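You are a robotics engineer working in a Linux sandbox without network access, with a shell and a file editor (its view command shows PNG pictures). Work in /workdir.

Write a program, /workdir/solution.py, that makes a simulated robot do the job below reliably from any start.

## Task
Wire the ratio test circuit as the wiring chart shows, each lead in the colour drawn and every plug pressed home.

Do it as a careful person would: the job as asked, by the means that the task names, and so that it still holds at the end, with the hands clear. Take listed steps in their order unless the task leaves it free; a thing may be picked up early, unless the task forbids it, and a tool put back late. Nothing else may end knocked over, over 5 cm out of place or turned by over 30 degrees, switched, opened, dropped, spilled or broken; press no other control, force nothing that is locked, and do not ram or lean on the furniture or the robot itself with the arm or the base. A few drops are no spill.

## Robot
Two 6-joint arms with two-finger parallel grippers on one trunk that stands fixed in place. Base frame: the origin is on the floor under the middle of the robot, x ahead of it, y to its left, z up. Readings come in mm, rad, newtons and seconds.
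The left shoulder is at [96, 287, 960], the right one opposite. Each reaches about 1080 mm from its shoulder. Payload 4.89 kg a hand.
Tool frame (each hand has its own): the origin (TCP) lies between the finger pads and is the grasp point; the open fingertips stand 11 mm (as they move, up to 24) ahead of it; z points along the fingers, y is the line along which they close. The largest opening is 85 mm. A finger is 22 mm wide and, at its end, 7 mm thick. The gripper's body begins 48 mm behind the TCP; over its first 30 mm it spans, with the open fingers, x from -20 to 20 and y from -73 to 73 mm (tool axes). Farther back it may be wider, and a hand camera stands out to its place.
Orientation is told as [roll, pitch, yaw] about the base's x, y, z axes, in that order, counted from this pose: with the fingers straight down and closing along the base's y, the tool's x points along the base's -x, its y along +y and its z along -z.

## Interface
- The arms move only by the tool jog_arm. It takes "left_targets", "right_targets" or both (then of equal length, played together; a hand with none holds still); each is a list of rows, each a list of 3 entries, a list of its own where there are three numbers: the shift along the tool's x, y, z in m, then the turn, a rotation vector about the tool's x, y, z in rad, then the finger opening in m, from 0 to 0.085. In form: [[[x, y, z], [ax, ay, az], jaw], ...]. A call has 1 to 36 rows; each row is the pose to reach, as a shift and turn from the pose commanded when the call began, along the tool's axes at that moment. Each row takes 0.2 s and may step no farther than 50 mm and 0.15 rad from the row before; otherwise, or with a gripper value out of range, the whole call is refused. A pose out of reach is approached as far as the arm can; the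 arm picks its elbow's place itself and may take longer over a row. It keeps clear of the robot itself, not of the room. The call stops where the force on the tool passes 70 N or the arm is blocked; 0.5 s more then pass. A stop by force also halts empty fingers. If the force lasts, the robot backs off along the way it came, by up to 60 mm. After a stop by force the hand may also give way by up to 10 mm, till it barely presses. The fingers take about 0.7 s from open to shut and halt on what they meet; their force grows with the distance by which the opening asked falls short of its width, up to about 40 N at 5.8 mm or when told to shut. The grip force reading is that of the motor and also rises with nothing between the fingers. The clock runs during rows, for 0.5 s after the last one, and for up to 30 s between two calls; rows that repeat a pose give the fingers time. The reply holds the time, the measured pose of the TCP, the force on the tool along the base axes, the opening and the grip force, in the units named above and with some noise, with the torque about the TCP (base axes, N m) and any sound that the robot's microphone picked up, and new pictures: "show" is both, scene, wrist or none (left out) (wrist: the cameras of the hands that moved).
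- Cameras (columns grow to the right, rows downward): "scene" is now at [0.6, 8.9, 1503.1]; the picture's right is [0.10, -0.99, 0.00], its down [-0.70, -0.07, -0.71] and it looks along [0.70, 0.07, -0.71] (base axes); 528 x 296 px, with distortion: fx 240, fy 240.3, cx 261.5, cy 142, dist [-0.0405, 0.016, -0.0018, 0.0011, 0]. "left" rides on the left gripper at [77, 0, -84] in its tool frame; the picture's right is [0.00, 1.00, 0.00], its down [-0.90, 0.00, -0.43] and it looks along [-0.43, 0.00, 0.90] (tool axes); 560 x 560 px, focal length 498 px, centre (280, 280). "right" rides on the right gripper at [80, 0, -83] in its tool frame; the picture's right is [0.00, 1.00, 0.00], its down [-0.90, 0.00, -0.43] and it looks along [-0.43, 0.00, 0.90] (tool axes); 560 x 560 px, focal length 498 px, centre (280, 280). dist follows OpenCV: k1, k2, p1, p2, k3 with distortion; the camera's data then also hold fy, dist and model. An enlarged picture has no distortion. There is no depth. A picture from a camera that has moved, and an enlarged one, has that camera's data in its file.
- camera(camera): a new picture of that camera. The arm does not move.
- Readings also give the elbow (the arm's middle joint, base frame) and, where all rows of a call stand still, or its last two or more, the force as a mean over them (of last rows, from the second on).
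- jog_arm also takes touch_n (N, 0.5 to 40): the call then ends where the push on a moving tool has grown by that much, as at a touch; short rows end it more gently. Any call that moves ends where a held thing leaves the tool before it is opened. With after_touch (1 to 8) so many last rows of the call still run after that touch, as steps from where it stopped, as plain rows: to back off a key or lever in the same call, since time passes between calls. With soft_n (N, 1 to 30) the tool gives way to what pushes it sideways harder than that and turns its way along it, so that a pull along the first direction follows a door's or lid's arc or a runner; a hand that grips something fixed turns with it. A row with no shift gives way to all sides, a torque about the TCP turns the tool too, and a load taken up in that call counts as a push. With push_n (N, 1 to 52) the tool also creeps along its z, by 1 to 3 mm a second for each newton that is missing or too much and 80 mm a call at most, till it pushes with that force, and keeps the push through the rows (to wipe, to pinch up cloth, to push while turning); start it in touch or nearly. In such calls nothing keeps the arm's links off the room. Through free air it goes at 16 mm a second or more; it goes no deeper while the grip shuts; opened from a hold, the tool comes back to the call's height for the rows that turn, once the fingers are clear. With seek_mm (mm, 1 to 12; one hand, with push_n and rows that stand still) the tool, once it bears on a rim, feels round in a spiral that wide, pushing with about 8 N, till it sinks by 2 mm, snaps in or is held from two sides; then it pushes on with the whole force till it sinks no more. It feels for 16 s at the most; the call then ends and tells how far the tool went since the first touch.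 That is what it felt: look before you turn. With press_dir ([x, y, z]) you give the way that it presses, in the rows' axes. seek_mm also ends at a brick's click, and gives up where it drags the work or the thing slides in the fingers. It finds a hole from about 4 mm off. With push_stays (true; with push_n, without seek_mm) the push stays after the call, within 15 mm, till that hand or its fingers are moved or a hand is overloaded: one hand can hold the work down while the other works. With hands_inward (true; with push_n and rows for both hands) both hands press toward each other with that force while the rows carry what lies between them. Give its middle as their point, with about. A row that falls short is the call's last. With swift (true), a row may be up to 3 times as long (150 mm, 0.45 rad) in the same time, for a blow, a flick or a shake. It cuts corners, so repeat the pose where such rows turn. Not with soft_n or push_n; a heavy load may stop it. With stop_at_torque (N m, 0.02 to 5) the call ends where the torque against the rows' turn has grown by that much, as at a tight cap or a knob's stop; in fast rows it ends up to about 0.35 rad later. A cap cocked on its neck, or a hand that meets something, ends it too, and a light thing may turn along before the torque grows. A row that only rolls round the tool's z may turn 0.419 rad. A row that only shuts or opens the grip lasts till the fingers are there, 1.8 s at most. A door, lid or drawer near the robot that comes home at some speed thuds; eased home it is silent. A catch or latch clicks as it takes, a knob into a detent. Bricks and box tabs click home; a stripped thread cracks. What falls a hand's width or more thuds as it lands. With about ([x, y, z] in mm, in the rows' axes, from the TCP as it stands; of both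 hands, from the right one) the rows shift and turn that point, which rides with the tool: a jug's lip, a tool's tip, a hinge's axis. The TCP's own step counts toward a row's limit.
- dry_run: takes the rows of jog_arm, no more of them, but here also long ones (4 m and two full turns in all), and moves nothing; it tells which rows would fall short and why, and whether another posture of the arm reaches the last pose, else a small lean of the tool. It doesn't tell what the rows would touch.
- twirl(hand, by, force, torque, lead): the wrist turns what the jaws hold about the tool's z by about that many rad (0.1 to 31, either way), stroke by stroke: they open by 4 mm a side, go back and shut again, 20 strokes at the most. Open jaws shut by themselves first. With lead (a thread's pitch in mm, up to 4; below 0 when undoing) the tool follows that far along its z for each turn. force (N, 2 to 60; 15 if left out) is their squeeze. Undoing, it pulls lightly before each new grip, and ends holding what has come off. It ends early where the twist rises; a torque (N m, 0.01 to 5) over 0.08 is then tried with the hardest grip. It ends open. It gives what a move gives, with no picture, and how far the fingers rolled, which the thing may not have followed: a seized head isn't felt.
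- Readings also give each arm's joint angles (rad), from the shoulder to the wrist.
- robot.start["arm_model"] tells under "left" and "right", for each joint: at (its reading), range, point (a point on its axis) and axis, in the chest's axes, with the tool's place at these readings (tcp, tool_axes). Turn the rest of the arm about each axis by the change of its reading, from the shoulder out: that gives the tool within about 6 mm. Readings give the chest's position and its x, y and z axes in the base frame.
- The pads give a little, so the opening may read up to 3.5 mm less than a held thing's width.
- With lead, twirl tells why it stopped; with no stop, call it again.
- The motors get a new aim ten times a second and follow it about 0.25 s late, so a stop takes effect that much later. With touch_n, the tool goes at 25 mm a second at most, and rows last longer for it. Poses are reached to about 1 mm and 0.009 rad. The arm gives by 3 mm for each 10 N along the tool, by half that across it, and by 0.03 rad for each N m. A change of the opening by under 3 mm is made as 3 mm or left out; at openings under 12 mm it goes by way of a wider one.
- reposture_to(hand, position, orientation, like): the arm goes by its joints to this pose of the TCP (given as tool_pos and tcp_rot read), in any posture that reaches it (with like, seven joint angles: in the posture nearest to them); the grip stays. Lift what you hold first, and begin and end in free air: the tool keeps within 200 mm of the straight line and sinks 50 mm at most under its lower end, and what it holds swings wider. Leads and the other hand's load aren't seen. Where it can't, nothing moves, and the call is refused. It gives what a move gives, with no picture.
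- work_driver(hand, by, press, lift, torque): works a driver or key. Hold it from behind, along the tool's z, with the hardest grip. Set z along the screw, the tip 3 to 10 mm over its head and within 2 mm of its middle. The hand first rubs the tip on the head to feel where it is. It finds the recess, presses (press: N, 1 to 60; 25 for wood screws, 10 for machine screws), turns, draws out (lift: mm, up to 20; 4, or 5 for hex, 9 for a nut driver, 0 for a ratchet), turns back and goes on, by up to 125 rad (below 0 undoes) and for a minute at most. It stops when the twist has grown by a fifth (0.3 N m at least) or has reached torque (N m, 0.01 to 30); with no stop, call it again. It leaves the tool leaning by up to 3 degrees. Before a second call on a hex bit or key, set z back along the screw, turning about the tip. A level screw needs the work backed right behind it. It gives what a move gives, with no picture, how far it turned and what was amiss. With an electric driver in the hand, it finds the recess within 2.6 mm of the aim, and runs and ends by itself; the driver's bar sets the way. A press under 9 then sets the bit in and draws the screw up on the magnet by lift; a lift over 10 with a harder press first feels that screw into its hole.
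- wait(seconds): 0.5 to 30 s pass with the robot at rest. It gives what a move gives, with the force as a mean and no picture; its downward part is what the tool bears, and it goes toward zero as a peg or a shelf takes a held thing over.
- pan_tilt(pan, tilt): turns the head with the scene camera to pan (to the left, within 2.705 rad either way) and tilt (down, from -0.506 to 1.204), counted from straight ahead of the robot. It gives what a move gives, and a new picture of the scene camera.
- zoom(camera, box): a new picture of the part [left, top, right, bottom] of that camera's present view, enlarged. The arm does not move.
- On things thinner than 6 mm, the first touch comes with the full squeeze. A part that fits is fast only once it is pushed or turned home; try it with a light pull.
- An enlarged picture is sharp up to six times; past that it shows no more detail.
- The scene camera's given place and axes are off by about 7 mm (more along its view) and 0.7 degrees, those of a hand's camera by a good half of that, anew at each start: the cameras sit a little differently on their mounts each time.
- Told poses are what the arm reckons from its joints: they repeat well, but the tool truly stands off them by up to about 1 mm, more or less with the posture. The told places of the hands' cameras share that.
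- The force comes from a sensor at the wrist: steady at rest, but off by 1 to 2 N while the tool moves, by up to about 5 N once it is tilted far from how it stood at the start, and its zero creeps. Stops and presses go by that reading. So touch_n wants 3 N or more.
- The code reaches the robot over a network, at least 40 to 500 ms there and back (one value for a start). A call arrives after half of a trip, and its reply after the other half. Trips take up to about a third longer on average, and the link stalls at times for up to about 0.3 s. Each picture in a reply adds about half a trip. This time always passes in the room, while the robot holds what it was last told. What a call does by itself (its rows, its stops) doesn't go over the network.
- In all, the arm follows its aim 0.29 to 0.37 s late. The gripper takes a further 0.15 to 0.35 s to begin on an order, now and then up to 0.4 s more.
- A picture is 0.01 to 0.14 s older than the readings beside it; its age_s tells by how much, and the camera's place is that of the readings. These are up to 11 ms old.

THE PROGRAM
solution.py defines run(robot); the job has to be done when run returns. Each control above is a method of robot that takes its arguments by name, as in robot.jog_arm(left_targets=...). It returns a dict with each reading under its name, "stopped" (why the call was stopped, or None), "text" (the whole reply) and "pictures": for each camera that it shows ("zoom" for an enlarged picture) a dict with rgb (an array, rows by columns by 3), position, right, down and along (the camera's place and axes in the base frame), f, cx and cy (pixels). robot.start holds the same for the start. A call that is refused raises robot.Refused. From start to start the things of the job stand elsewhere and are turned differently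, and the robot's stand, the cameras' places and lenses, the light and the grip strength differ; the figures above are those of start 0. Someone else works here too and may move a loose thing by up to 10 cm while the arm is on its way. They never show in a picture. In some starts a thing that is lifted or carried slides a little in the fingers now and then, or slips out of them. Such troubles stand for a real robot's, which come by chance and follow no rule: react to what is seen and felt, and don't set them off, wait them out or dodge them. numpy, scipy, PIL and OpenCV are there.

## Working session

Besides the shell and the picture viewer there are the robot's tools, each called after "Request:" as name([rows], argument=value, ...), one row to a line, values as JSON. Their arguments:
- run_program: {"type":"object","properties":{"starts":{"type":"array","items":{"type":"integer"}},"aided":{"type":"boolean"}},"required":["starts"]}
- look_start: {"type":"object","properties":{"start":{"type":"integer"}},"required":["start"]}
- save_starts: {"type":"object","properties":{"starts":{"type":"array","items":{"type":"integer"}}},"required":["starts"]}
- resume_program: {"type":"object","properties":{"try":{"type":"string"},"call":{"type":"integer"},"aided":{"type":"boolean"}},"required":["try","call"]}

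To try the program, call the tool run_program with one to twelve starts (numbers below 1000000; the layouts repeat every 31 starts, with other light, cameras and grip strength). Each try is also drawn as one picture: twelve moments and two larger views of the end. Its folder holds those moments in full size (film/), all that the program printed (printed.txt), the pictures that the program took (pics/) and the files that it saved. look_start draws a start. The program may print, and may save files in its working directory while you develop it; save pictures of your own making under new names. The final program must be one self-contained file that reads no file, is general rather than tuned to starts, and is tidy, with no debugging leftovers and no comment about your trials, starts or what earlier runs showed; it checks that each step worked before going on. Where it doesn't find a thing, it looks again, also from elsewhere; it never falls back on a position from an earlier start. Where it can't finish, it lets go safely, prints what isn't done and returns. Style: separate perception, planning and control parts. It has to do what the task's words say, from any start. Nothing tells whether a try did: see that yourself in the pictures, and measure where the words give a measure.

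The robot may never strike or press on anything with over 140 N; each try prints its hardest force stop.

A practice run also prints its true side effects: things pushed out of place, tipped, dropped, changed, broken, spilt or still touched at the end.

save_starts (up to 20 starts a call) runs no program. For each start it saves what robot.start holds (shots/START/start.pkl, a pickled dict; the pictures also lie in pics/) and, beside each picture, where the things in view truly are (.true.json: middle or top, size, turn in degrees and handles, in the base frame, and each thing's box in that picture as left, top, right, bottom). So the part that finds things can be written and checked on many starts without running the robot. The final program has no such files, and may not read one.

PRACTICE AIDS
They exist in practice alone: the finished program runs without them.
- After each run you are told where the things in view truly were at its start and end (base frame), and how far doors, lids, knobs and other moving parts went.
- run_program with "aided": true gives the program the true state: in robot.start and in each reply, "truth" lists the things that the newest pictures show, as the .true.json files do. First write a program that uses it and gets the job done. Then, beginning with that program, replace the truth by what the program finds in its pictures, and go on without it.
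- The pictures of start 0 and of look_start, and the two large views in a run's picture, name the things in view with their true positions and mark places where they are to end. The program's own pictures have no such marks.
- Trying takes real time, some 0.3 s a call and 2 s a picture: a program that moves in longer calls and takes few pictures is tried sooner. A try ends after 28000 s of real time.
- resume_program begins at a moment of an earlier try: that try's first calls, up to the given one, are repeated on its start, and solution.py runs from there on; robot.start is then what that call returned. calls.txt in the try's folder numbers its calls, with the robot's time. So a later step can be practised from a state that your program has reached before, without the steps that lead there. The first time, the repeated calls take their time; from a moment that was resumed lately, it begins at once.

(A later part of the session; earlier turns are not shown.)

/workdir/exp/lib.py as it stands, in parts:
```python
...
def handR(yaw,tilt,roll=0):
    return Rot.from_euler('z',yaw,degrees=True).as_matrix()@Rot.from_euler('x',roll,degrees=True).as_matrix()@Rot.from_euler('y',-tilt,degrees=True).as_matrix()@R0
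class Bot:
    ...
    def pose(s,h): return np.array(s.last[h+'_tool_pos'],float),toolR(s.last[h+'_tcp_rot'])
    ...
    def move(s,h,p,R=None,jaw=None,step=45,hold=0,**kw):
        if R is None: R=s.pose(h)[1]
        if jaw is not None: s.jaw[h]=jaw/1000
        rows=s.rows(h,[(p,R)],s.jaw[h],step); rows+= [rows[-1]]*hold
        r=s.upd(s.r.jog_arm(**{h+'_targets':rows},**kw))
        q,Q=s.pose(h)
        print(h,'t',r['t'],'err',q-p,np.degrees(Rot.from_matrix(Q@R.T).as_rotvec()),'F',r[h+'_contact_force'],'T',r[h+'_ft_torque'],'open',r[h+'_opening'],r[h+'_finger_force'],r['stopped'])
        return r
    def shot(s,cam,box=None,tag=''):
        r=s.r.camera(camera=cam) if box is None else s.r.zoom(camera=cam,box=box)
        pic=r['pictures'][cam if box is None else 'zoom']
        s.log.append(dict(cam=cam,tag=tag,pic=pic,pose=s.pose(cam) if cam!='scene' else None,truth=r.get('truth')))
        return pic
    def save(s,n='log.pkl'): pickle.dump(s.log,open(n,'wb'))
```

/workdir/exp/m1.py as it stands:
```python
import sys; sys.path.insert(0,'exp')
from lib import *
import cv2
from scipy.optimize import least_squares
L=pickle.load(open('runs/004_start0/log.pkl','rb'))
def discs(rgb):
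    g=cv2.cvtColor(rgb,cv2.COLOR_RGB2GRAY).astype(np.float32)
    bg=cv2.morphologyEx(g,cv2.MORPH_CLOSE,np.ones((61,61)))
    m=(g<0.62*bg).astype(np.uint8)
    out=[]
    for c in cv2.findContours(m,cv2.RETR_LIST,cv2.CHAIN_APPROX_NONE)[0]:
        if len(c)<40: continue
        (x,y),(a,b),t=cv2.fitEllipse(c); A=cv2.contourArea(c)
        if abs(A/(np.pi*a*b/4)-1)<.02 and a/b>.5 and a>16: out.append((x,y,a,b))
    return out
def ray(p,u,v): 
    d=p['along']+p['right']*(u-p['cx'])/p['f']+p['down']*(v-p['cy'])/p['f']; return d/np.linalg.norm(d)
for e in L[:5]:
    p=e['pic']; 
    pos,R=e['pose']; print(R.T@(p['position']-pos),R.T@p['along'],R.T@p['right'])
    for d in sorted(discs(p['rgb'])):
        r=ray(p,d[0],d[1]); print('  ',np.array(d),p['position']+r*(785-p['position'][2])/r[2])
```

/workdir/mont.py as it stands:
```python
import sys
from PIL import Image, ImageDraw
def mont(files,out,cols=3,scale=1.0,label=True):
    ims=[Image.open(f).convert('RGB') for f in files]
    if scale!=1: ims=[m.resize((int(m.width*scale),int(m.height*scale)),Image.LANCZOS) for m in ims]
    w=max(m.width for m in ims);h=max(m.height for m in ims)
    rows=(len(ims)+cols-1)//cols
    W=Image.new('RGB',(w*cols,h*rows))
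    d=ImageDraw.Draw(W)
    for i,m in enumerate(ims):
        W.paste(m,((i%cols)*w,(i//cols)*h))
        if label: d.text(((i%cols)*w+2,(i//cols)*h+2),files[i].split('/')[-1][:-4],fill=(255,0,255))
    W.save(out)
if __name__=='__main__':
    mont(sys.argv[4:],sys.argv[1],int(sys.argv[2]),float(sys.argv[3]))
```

```bash
cd /workdir; sed -i 's/if abs(A\/(np.pi\*a\*b\/4)-1)<.02 and a\/b>.5 and a>16/if a>16 and abs(A\/(np.pi*a*b\/4)-1)<.02 and a\/b>.5/' exp/m1.py; python3 exp/m1.py
```

```text
[ 77.92  -0.24 -83.52] [-0.43 -0.    0.9 ] [0. 1. 0.]
   [ 54.06 307.86  24.09  35.87] [859.23 179.07 785.  ]
   [128.64 307.6   25.23  34.52] [859.03 218.94 785.  ]
   [202.59 307.28  25.84  33.09] [858.78 258.46 785.  ]
   [218.88 334.4   16.56  19.89] [885.05 264.74 785.  ]
   [368.94 306.7   25.57  32.88] [858.33 347.32 785.  ]
   [442.31 306.33  24.87  34.36] [858.04 386.48 785.  ]
   [516.1  306.11  23.72  35.91] [857.88 425.88 785.  ]
[ 77.43   0.03 -83.87] [-0.43 -0.    0.9 ] [-0.  1.  0.]
   [ 67.36 325.12  36.01  45.43] [859.31 177.19 785.  ]
   [160.34 346.08  34.01  40.05] [859.21 216.71 785.  ]
   [242.65 364.64  30.67  36.95] [859.11 255.93 785.  ]
   [261.22 402.49  19.04  22.58] [892.36 279.55 785.  ]
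   [399.02 399.65  22.97  34.69] [858.65 343.98 785.  ]
[ 77.57   0.29 -84.14] [-0.43 -0.    0.9 ] [-0.  1.  0.]
   [113.78 411.86  20.7   34.36] [858.73 182.19 785.  ]
   [174.09 397.67  23.54  35.13] [858.38 222.24 785.  ]
   [240.09 382.2   26.65  35.69] [858.1  261.79 785.  ]
   [256.91 410.97  17.22  22.22] [891.22 254.2  785.  ]
   [417.25 340.54  34.49  40.16] [857.34 350.61 785.  ]
   [511.66 318.45  35.89  46.58] [857.08 389.78 785.  ]
[ 77.38   0.26 -83.96] [-0.43 -0.    0.9 ] [0. 1. 0.]
   [141.19 375.42  36.97  42.8 ] [854.25 220.72 785.  ]
   [231.62 375.67  38.33  40.73] [853.82 259.4  785.  ]
   [253.17 415.49  24.13  25.02] [919.81 265.74 785.  ]
   [435.1  376.03  36.14  42.55] [852.61 345.9  785.  ]
[ 77.54   0.11 -83.89] [-0.43 -0.    0.9 ] [-0.  1.  0.]
   [ 83.99 430.48  21.34  37.81] [862.93 178.63 785.  ]
   [490.27 428.39  21.01  38.54] [862.21 388.01 785.  ]
```

```bash
cd /workdir; cat >> exp/m1.py <<'EOF'
obs=[]
ys=[179,219,258,347,386,426]
for e in L[:5]:
    p=e['pic']
    for d in discs(p['rgb']):
        r=ray(p,d[0],d[1]); q=p['position']+r*(785-p['position'][2])/r[2]
        if q[0]<870: obs.append((p,int(np.argmin(abs(np.array(ys)-q[1]))),d))
def res(x,cal=True):
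    P=x[6:].reshape(-1,3); out=[]
    for p,i,d in obs:
        C=np.c_[p['right'],p['down'],p['along']]
        q=Rot.from_rotvec(x[3:6]/300).as_matrix().T@(C.T@(P[i]-p['position'])-x[:3])
        out+=[q[0]/q[2]*p['f']+p['cx']-d[0],q[1]/q[2]*p['f']+p['cy']-d[1]]
    return np.r_[out,x[:6]*.05]
s=least_squares(res,np.r_[np.zeros(6),np.array([[858,y,785] for y in ys]).ravel()])
print(s.x[:6],s.x[6:].reshape(-1,3),s.fun)
print(np.sqrt(np.diag(np.linalg.inv(s.jac.T@s.jac)))*.3)
P=s.x[6:].reshape(-1,3)
for p,i,d in obs: print(d[3]*np.dot(P[i]-p['position'],p['along'])/p['f'],end=' ')
# side view of the gripper
for k,ax in ((5,1),(6,1),(7,1),(8,1)):
    p=L[k]['pic']
    X,Z=np.meshgrid(np.arange(-120,120,.4),np.arange(220,-40,-.4))
    W=np.stack([760+X,280+0*X,900+Z],-1)-p['position']
    q=W@np.c_[p['right'],p['down'],p['along']]
    im=cv2.remap(p['rgb'],(q[...,0]/q[...,2]*p['f']+p['cx']).astype('f'),(q[...,1]/q[...,2]*p['f']+p['cy']).astype('f'),cv2.INTER_CUBIC)
    im=((im/255.)**.55*255).astype('uint8')
    for g in range(0,600,50): im[:,g]=(0,255,0)
    for g in range(0,650,50): im[g]=(0,255,0)
    im[550]=(255,0,0); im[:,300]=(255,0,0)
    cv2.imwrite(f'tmp/g{k}.png',im[...,::-1])
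EOF
python3 exp/m1.py | tail -20; python3 mont.py tmp/a.png 2 1 tmp/g[5-8].png
```

```text
   [256.91 410.97  17.22  22.22] [891.22 254.2  785.  ]
   [417.25 340.54  34.49  40.16] [857.34 350.61 785.  ]
   [511.66 318.45  35.89  46.58] [857.08 389.78 785.  ]
[ 77.38   0.26 -83.96] [-0.43 -0.    0.9 ] [0. 1. 0.]
   [141.19 375.42  36.97  42.8 ] [854.25 220.72 785.  ]
   [231.62 375.67  38.33  40.73] [853.82 259.4  785.  ]
   [253.17 415.49  24.13  25.02] [919.81 265.74 785.  ]
   [435.1  376.03  36.14  42.55] [852.61 345.9  785.  ]
[ 77.54   0.11 -83.89] [-0.43 -0.    0.9 ] [-0.  1.  0.]
   [ 83.99 430.48  21.34  37.81] [862.93 178.63 785.  ]
   [490.27 428.39  21.01  38.54] [862.21 388.01 785.  ]
[0.36 1.45 5.83 0.78 1.58 1.79] [[   864.68    180.53    780.54]
 [   864.83    220.41    780.65]
 [   864.84    260.      780.79]
 [   865.02    349.37    780.96]
 [   865.6     389.15    780.76]
 [-83587.87 -50268.32  63167.77]] [-0.02 -0.08 -0.11 -0.05  0.03  0.05  0.09  0.01  0.    0.   -0.13  0.16  0.19  0.15  0.19  0.11  0.16  0.17  0.06  0.09  0.04 -0.1   0.15  0.03  0.12  0.05  0.1   0.1   0.2   0.06 -0.14 -0.19 -0.29
 -0.17 -0.36 -0.17 -0.12  0.05 -0.12 -0.26  0.02  0.07  0.29  0.04  0.08  0.09]
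[0.5  0.78 0.52 0.47 0.52 0.5  0.29 0.36 0.62 0.25 0.3  0.61 0.23 0.26 0.6  0.25 0.26 0.6  0.47 0.34 0.61  nan  nan  nan]
19.673814295533663 18.07165029679253 18.1664584897343 18.948086140539896 -7544.96201744586 18.933053172706337 18.86512220911347 17.95737258153691 18.4493050277025 19.75175636470287 19.469155911865684 18.987271209607876 18.354846101885137 18.292863633788823 20.04505026144419 19.159574200745595 18.330438461481346 19.26523889808394 19.862911733334528 20.255870563648124 /workdir/exp/m1.py:39: RuntimeWarning: invalid value encountered in sqrt
  print(np.sqrt(np.diag(np.linalg.inv(s.jac.T@s.jac)))*.3)
```

View /workdir/tmp/a.png

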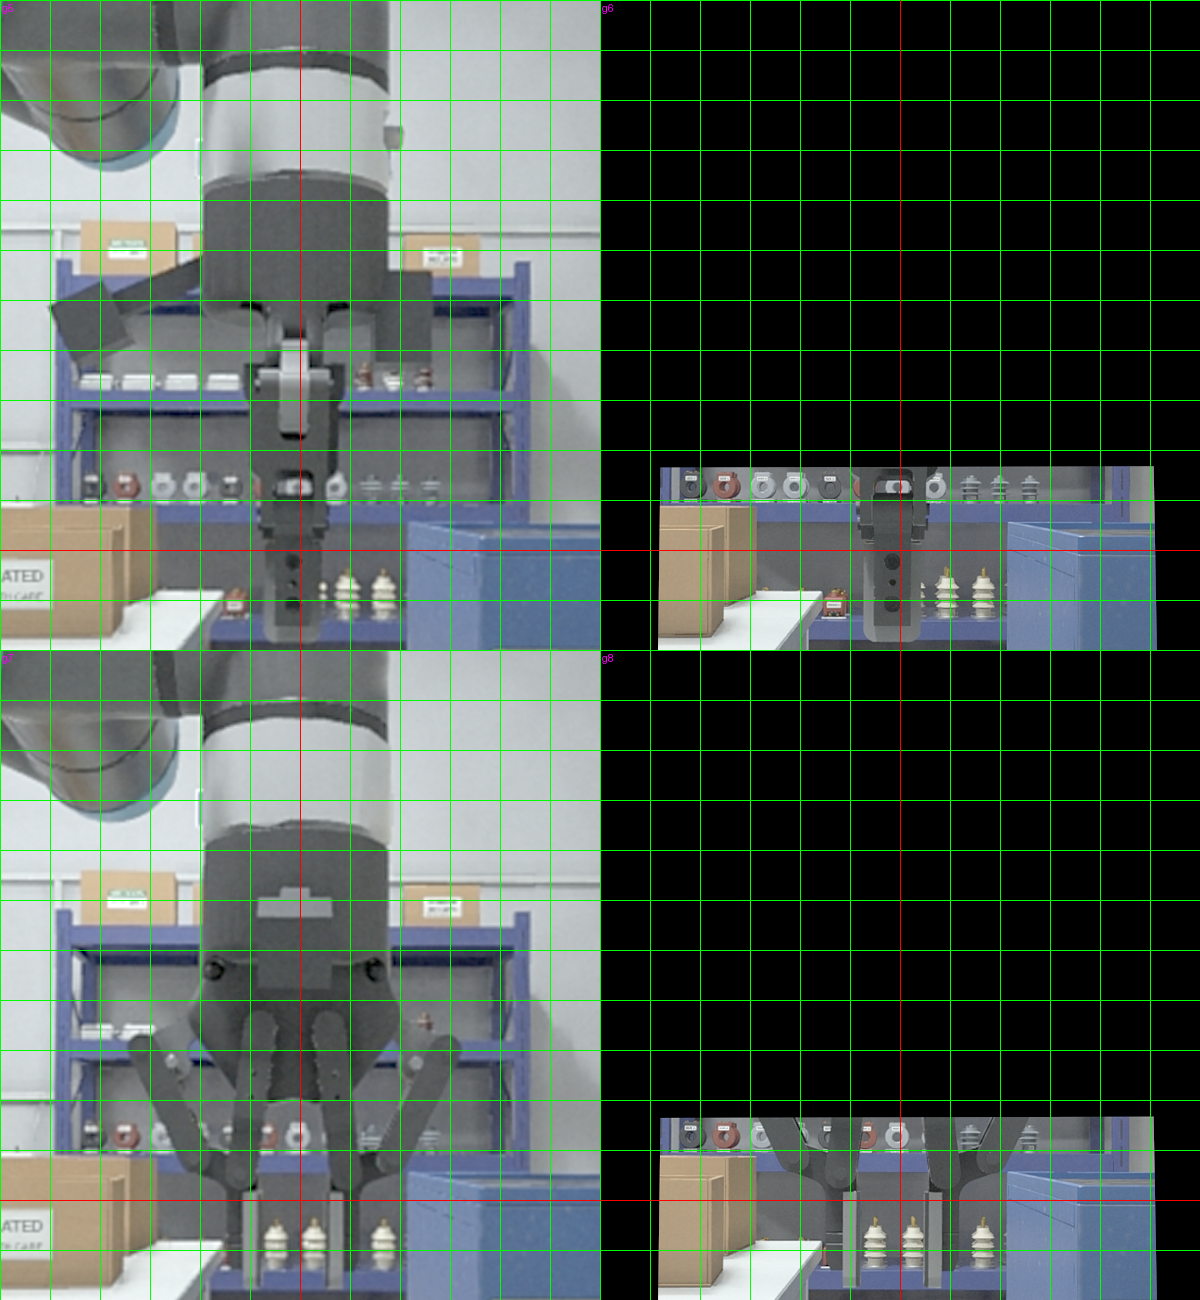

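```bash
cd /workdir; cat >> exp/m1.py <<'EOF'
def calib(p,x):
    C=np.c_[p['right'],p['down'],p['along']]
    return p['position']+C@x[:3], C@Rot.from_rotvec(x[3:6]/300).as_matrix()
import json
ims=[]
pz=json.load(open('runs/003_start0/pics/006_zoom.json')); pz={k:np.array(v) for k,v in pz.items()}; pz['rgb']=cv2.imread('runs/003_start0/pics/006_zoom.png')[...,::-1]
for p in (L[0]['pic'],L[2]['pic'],L[4]['pic'],pz):
    o,C=calib(p,s.x)
    h=np.radians(-102); d=np.array([np.cos(h),np.sin(h),0]); n=np.array([-d[1],d[0],0])
    A,B=np.meshgrid(np.arange(-35,35,.1),np.arange(-15,15,.1))
    W=np.array([738,326,746.5])+A[...,None]*d+B[...,None]*n
    q=(W-o)@C
    im=cv2.remap(np.ascontiguousarray(p['rgb']),(q[...,0]/q[...,2]*p['f']+p['cx']).astype('f'),(q[...,1]/q[...,2]*p['f']+p['cy']).astype('f'),cv2.INTER_CUBIC)
    im[:,::50]=(0,255,0); im[::50]=(0,255,0); im[150]=(255,0,0); im[:,350]=(255,0,0)
    v=o-np.array([738,326,746.5]); print(v@d,v@n,v[2])
    ims.append(im)
cv2.imwrite('tmp/a.png',np.vstack([np.hstack(ims[:2]),np.hstack(ims[2:])])[...,::-1])
EOF
python3 exp/m1.py 2>&1| tail -4
```

```text
19.673814295533663 18.07165029679253 18.1664584897343 18.948086140539896 -7544.96201744586 18.933053172706337 18.86512220911347 17.95737258153691 18.4493050277025 19.75175636470287 19.469155911865684 18.987271209607876 18.354846101885137 18.292863633788823 20.04505026144419 19.159574200745595 18.330438461481346 19.26523889808394 19.862911733334528 20.255870563648124 44.48180587422243 -81.2115216100997 194.11281972960728
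-31.55756337992555 -77.70022398065359 154.22036333188794
55.25450326969126 -40.3975496310217 233.25073965498382
-69.83134692764962 -198.8497506483294 383.16440764937374
```

View /workdir/tmp/a.png

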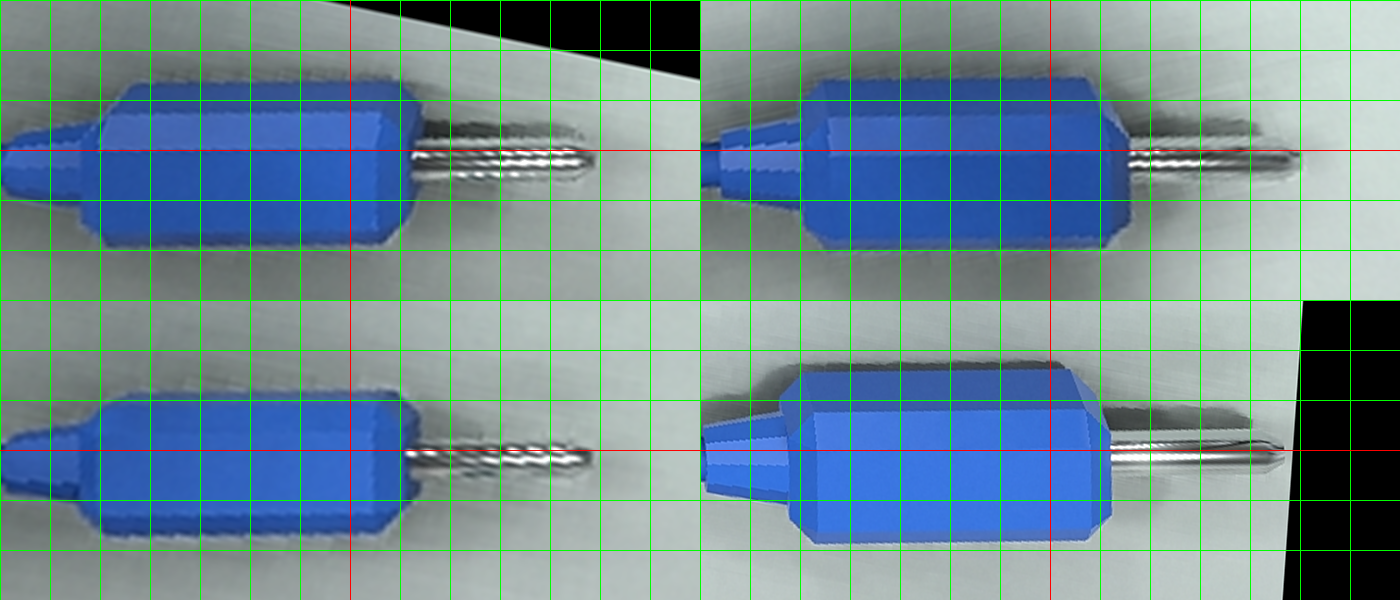

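```bash
cd /workdir; cat > exp/e2.py <<'EOF'
def run(robot):
    b=Bot(robot)
    def tr(i=13):
        print('   TRUE',b.shot('scene',[170,90,270,150]) is None or [t for t in b.log[-1]['truth']][i])
    T=10
    h=-102; d=np.array([np.cos(np.radians(h)),np.sin(np.radians(h)),0]); n=np.array([-d[1],d[0],0])
    front=np.array([738,326,746.5])+6.5*d+0.8*n
    g=front-18*d
    R=handR(h,T)
    # tool point (0,0,17.5) goes on the plug axis
    tcp=g-R@[0,0,17.8]
    b.move('right',[700,-50,950],handR(0,0))
    b.move('right',[800,130,860],handR(80,45))
    b.move('left',tcp+[0,0,80],R,jaw=26)
    b.shot('left')
    b.move('left',tcp+[0,0,10],R)
    b.move('left',tcp,R,step=5,touch_n=4)
    b.shot('left')
    r=b.move('left',tcp,R,jaw=0,hold=4)
    tr()
    b.shot('left',[180,240,380,440])
    b.move('left',tcp+[0,0,70],R,step=20)
    tr()
    b.shot('left',[180,240,380,440])
    S=np.array([865.6,389.15,780.76]); R2=handR(0,T)
    off=R2@[0,0,17.8]+[18,0,0]
    b.move('left',S-off+[-40,0,40],R2,step=30)
    b.move('left',S-off+[-22,0,0],R2,step=20)
    tr()
    b.shot('left',[180,240,380,440])
    b.shot('right')
    b.shot('right',[100,150,260,310])
    for x in (-17,-15,-13,-10,-7,-4,-1,1,3):
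        r=b.move('left',S-off+[x,0,0],R2,step=2,hold=2)
        print([l for l in r['text'].split('\n') if not l.startswith(('left_','right_','chest','head','left joints'))])
        if abs(r['left_contact_force'][0])>35: break
    tr()
    b.shot('left',[180,240,380,440])
    b.shot('right',[100,150,260,310])
    p,R=b.pose('left')
    b.move('left',p,R,jaw=24,hold=3)
    b.move('left',p+[-5,0,70],R)
    b.shot('left')
    b.shot('right',[100,150,260,310])
    tr()
    b.save()
EOF
cat exp/lib.py exp/e2.py > solution.py
```

```text
(no output)
```

Request:
run_program(starts=[0], aided=true)

```text
start 0: the program ran to its end; ended at 40 s after 36 calls; force stops 0; side effects: none; picture: runs/005_start0/film.png
truly, at the start (base frame, mm): red patch lead middle [781.0, 450.0, 744.0]; red test plug middle [830.0, 344.0, 746.0], turned -165.0 degrees; red test plug middle [819.0, 335.0, 746.0], turned -155.0 degrees; black patch lead middle [567.0, 349.0, 735.0]; black test plug middle [647.0, 199.0, 746.0], turned -159.0 degrees; black test plug middle [606.0, 184.0, 746.0], turned -159.0 degrees; red patch lead middle [700.0, -251.0, 744.0]; red test plug middle [684.0, -132.0, 746.0], turned -1.0 degrees; red test plug middle [727.0, -133.0, 747.0], turned -3.0 degrees; blue patch lead middle [754.0, 118.0, 743.0]; blue test plug middle [824.0, 20.0, 746.0], turned -153.0 degrees; blue test plug middle [785.0, 0.0, 746.0], turned -153.0 degrees; blue patch lead middle [742.0, 449.0, 744.0]; blue test plug middle [738.0, 326.0, 746.0], turned 168.0 degrees; blue test plug middle [696.0, 340.0, 746.0], turned 168.0 degrees; yellow patch lead middle [750.0, -201.0, 743.0]
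truly, at the end (base frame, mm): red patch lead middle [781.0, 450.0, 744.0]; red test plug middle [830.0, 344.0, 746.0], turned -165.0 degrees; red test plug middle [818.0, 335.0, 746.0], turned -154.0 degrees; black patch lead middle [567.0, 349.0, 735.0]; black test plug middle [647.0, 199.0, 746.0], turned -159.0 degrees; black test plug middle [606.0, 184.0, 746.0], turned -159.0 degrees; red patch lead middle [700.0, -251.0, 744.0]; red test plug middle [684.0, -132.0, 746.0], turned -1.0 degrees; red test plug middle [727.0, -133.0, 747.0], turned -3.0 degrees; blue patch lead middle [754.0, 118.0, 743.0]; blue test plug middle [824.0, 20.0, 746.0], turned -153.0 degrees; blue test plug middle [785.0, 0.0, 746.0], turned -153.0 degrees; blue patch lead middle [739.0, 448.0, 744.0]; blue test plug middle [716.0, 329.0, 746.0], turned 157.0 degrees; blue test plug middle [696.0, 340.0, 746.0], turned 168.0 degrees; yellow patch lead middle [750.0, -201.0, 743.0]
'yaw': 168.0, 'tilt': 90, 'foot_top_z': [740.0, 753.0]}
left t 15.6 err [ 0.28 -0.11 -2.33] [ 0.03 -0.29  0.06] F [0.2, -0.2, 0.1] T [0.04, 0.03, -0.05] open 0.0 30.5 stopped in row 4 (left hand): the held thing left the tool; the commanded pose is now the measured one
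   TRUE {'name': 'blue test plug', 'centre': [716.0, 329.0, 746.0], 'size': [13.0, 13.0, 50.0], 'yaw': 157.0, 'tilt': 90, 'foot_top_z': [740.0, 753.0]}
left t 19.5 err [-0.31 -0.35  0.01] [-0.11 -0.2  -0.25] F [-0.3, -0.1, 0.6] T [0.01, -0.07, -0.01] open 0.0 30.5 None
left t 20.9 err [-0.01  0.85  0.11] [-0.17  0.32  0.26] F [-0.5, -0.2, 0.7] T [0.0, -0.04, -0.01] open 0.0 30.3 None
   TRUE {'name': 'blue test plug', 'centre': [716.0, 329.0, 746.0], 'size': [13.0, 13.0, 50.0], 'yaw': 157.0, 'tilt': 90, 'foot_top_z': [740.0, 753.0]}
left t 23.4 err [-0.31 -0.05  0.41] [ 0.39 -0.08 -0.04] F [-0.5, -0.4, 0.7] T [0.06, -0.05, -0.01] open 0.0 30.8 None
['t: 23.4']
left t 24.9 err [ 0.19 -0.85 -0.69] [-0.11 -0.2  -0.02] F [-0.5, -0.6, 0.6] T [0.09, -0.04, 0.02] open 0.0 30.2 None
['t: 24.9']
left t 26.5 err [-0.11  0.15  0.51] [-0.11 -0.08 -0.02] F [-0.6, -0.2, 0.7] T [0.01, -0.07, -0.02] open 0.0 30.5 None
['t: 26.5']
left t 28.1 err [ 0.19  0.45 -0.59] [-0.17  0.37 -0.03] F [-0.5, -0.3, 0.0] T [0.04, -0.09, -0.02] open 0.0 30.5 None
['t: 28.1']
left t 29.7 err [-0.01 -0.45  0.01] [ 0.39 -0.08 -0.04] F [-0.1, -0.2, 1.0] T [-0.01, 0.02, -0.01] open 0.0 30.4 None
['t: 29.7']
left t 31.3 err [-0.21  0.05 -0.09] [-0.06 -0.2  -0.01] F [0.0, -0.2, 0.2] T [0.03, -0.02, -0.01] open 0.0 30.1 None
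['t: 31.3']
left t 32.8 err [0.39 0.45 0.51] [-0.06 -0.2  -0.01] F [-0.2, -0.5, 0.5] T [0.06, -0.03, -0.02] open 0.0 30.2 None
['t: 32.8']
left t 34.2 err [-0.41 -0.25  0.01] [-0.23  0.26 -0.04] F [-0.5, -0.3, 0.3] T [0.03, -0.08, 0.01] open 0.0 30.3 None
['t: 34.2']
left t 35.8 err [0.29 0.35 0.01] [ 0.4   0.37 -0.05] F [-0.3, -0.5, 0.8] T [0.06, -0.03, 0.0] open 0.0 30.2 None
['t: 35.8']
   TRUE {'name': 'blue test plug', 'centre': [716.0, 329.0, 746.0], 'size': [13.0, 13.0, 50.0], 'yaw': 157.0, 'tilt': 90, 'foot_top_z': [740.0, 753.0]}
left t 38.3 err [-0.1  0.   0.1] [-0.   -0.46  0.  ] F [-0.4, -0.4, 0.6] T [0.05, -0.05, 0.0] open 24.0 0.2 None
left t 39.5 err [ 0.2  0.3 -0.1] [-0.   -0.06 -0.  ] F [-0.5, -0.3, 0.3] T [0.04, -0.07, -0.04] open 24.0 0.0 None
   TRUE {'name': 'blue test plug', 'centre': [716.0, 329.0, 746.0], 'size': [13.0, 13.0, 50.0], 'yaw': 157.0, 'tilt': 90, 'foot_top_z': [740.0, 753.0]}
```

```bash
cd /workdir; cat runs/005*/printed.txt | cut -c1-250; python3 mont.py tmp/a.png 4 .75 $(ls runs/005*/pics/*.png | tail -n +4)
```

```text
right t 2.0 err [-0.5  0.2 -0.3] [-0.11  0.11  0.  ] F [0.0, -0.7, 0.8] T [0.1, -0.02, 0.0] open 85.2 0.1 None
right t 5.3 err [ 0.9 -0.5  1.3] [ 0.07 -0.14 -0.02] F [-0.1, -0.7, 0.3] T [0.07, 0.02, 0.04] open 85.2 0.0 None
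left t 8.9 err [-0.12 -0.41 -0.03] [0.11 0.09 0.11] F [0.4, 0.5, 0.2] T [-0.08, 0.06, -0.02] open 26.0 0.0 None
left t 10.3 err [0.58 0.09 0.17] [0.11 0.09 0.17] F [0.3, -0.2, 0.9] T [0.07, 0.04, -0.03] open 26.0 0.0 None
left t 11.9 err [-0.22  0.19  1.27] [-0.31  0.07 -0.27] F [0.3, -0.2, 1.1] T [0.03, 0.05, -0.04] open 26.0 0.1 stopped in row 3 (left hand): the force on the tool changed by as much as was asked; the commanded pose now lies on the row's line, as far 
left t 13.8 err [-0.12  0.09  1.77] [-0.01 -0.17  0.04] F [-0.9, -0.1, 4.9] T [-0.04, 0.05, -0.03] open 12.8 39.7 None
   TRUE {'name': 'blue test plug', 'centre': [739.0, 326.0, 747.0], 'size': [13.0, 13.0, 50.0], 'yaw': 168.0, 'tilt': 90, 'foot_top_z': [740.0, 753.0]}
left t 15.6 err [ 0.28 -0.11 -2.33] [ 0.03 -0.29  0.06] F [0.2, -0.2, 0.1] T [0.04, 0.03, -0.05] open 0.0 30.5 stopped in row 4 (left hand): the held thing left the tool; the commanded pose is now the measured one
   TRUE {'name': 'blue test plug', 'centre': [716.0, 329.0, 746.0], 'size': [13.0, 13.0, 50.0], 'yaw': 157.0, 'tilt': 90, 'foot_top_z': [740.0, 753.0]}
left t 19.5 err [-0.31 -0.35  0.01] [-0.11 -0.2  -0.25] F [-0.3, -0.1, 0.6] T [0.01, -0.07, -0.01] open 0.0 30.5 None
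left t 20.9 err [-0.01  0.85  0.11] [-0.17  0.32  0.26] F [-0.5, -0.2, 0.7] T [0.0, -0.04, -0.01] open 0.0 30.3 None
   TRUE {'name': 'blue test plug', 'centre': [716.0, 329.0, 746.0], 'size': [13.0, 13.0, 50.0], 'yaw': 157.0, 'tilt': 90, 'foot_top_z': [740.0, 753.0]}
left t 23.4 err [-0.31 -0.05  0.41] [ 0.39 -0.08 -0.04] F [-0.5, -0.4, 0.7] T [0.06, -0.05, -0.01] open 0.0 30.8 None
['t: 23.4']
left t 24.9 err [ 0.19 -0.85 -0.69] [-0.11 -0.2  -0.02] F [-0.5, -0.6, 0.6] T [0.09, -0.04, 0.02] open 0.0 30.2 None
['t: 24.9']
left t 26.5 err [-0.11  0.15  0.51] [-0.11 -0.08 -0.02] F [-0.6, -0.2, 0.7] T [0.01, -0.07, -0.02] open 0.0 30.5 None
['t: 26.5']
left t 28.1 err [ 0.19  0.45 -0.59] [-0.17  0.37 -0.03] F [-0.5, -0.3, 0.0] T [0.04, -0.09, -0.02] open 0.0 30.5 None
['t: 28.1']
left t 29.7 err [-0.01 -0.45  0.01] [ 0.39 -0.08 -0.04] F [-0.1, -0.2, 1.0] T [-0.01, 0.02, -0.01] open 0.0 30.4 None
['t: 29.7']
left t 31.3 err [-0.21  0.05 -0.09] [-0.06 -0.2  -0.01] F [0.0, -0.2, 0.2] T [0.03, -0.02, -0.01] open 0.0 30.1 None
['t: 31.3']
left t 32.8 err [0.39 0.45 0.51] [-0.06 -0.2  -0.01] F [-0.2, -0.5, 0.5] T [0.06, -0.03, -0.02] open 0.0 30.2 None
['t: 32.8']
left t 34.2 err [-0.41 -0.25  0.01] [-0.23  0.26 -0.04] F [-0.5, -0.3, 0.3] T [0.03, -0.08, 0.01] open 0.0 30.3 None
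['t: 34.2']
left t 35.8 err [0.29 0.35 0.01] [ 0.4   0.37 -0.05] F [-0.3, -0.5, 0.8] T [0.06, -0.03, 0.0] open 0.0 30.2 None
['t: 35.8']
   TRUE {'name': 'blue test plug', 'centre': [716.0, 329.0, 746.0], 'size': [13.0, 13.0, 50.0], 'yaw': 157.0, 'tilt': 90, 'foot_top_z': [740.0, 753.0]}
left t 38.3 err [-0.1  0.   0.1] [-0.   -0.46  0.  ] F [-0.4, -0.4, 0.6] T [0.05, -0.05, 0.0] open 24.0 0.2 None
left t 39.5 err [ 0.2  0.3 -0.1] [-0.   -0.06 -0.  ] F [-0.5, -0.3, 0.3] T [0.04, -0.07, -0.04] open 24.0 0.0 None
   TRUE {'name': 'blue test plug', 'centre': [716.0, 329.0, 746.0], 'size': [13.0, 13.0, 50.0], 'yaw': 157.0, 'tilt': 90, 'foot_top_z': [740.0, 753.0]}
```

View /workdir/tmp/a.png

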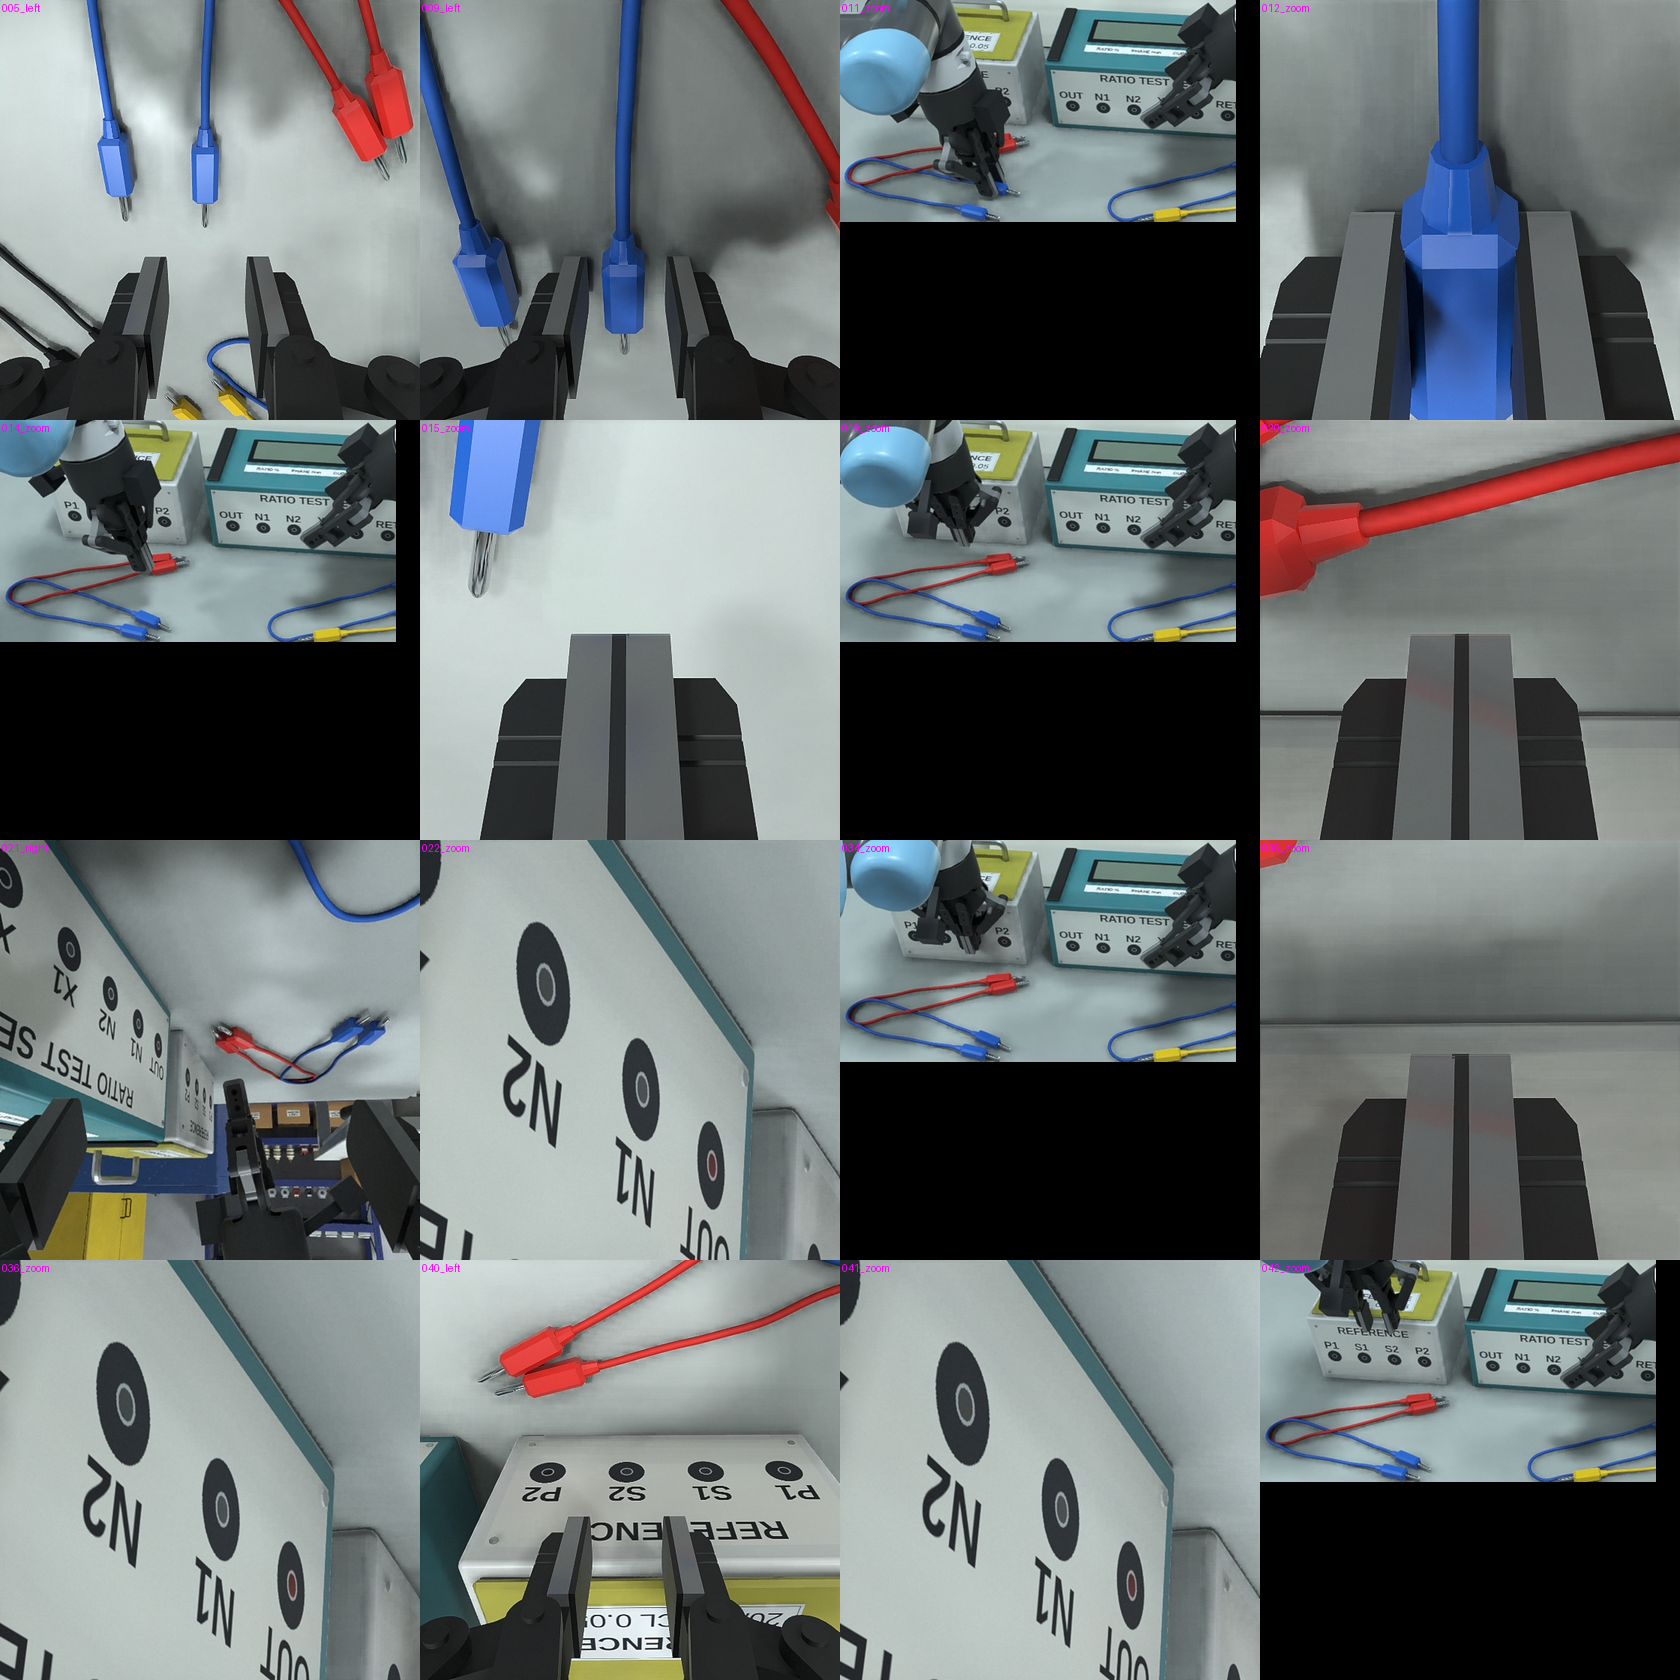

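```bash
cd /workdir; sed -i 's/17\.8/20.2/g; s/\[180,240,380,440\]/[170,280,390,500]/g; s/\[100,150,260,310\]/[190,170,370,350]/g' exp/e2.py; sed -i "s/^    b.move('left',tcp+\[0,0,70\],R,step=20)/    b.move('left',tcp+[0,0,10],R,step=5); tr()\n    r=b.move('left',tcp+[0,0,70],R,step=20)\n    if r['stopped']: return/" exp/e2.py; cat exp/lib.py exp/e2.py > solution.py
```

```text
(no output)
```

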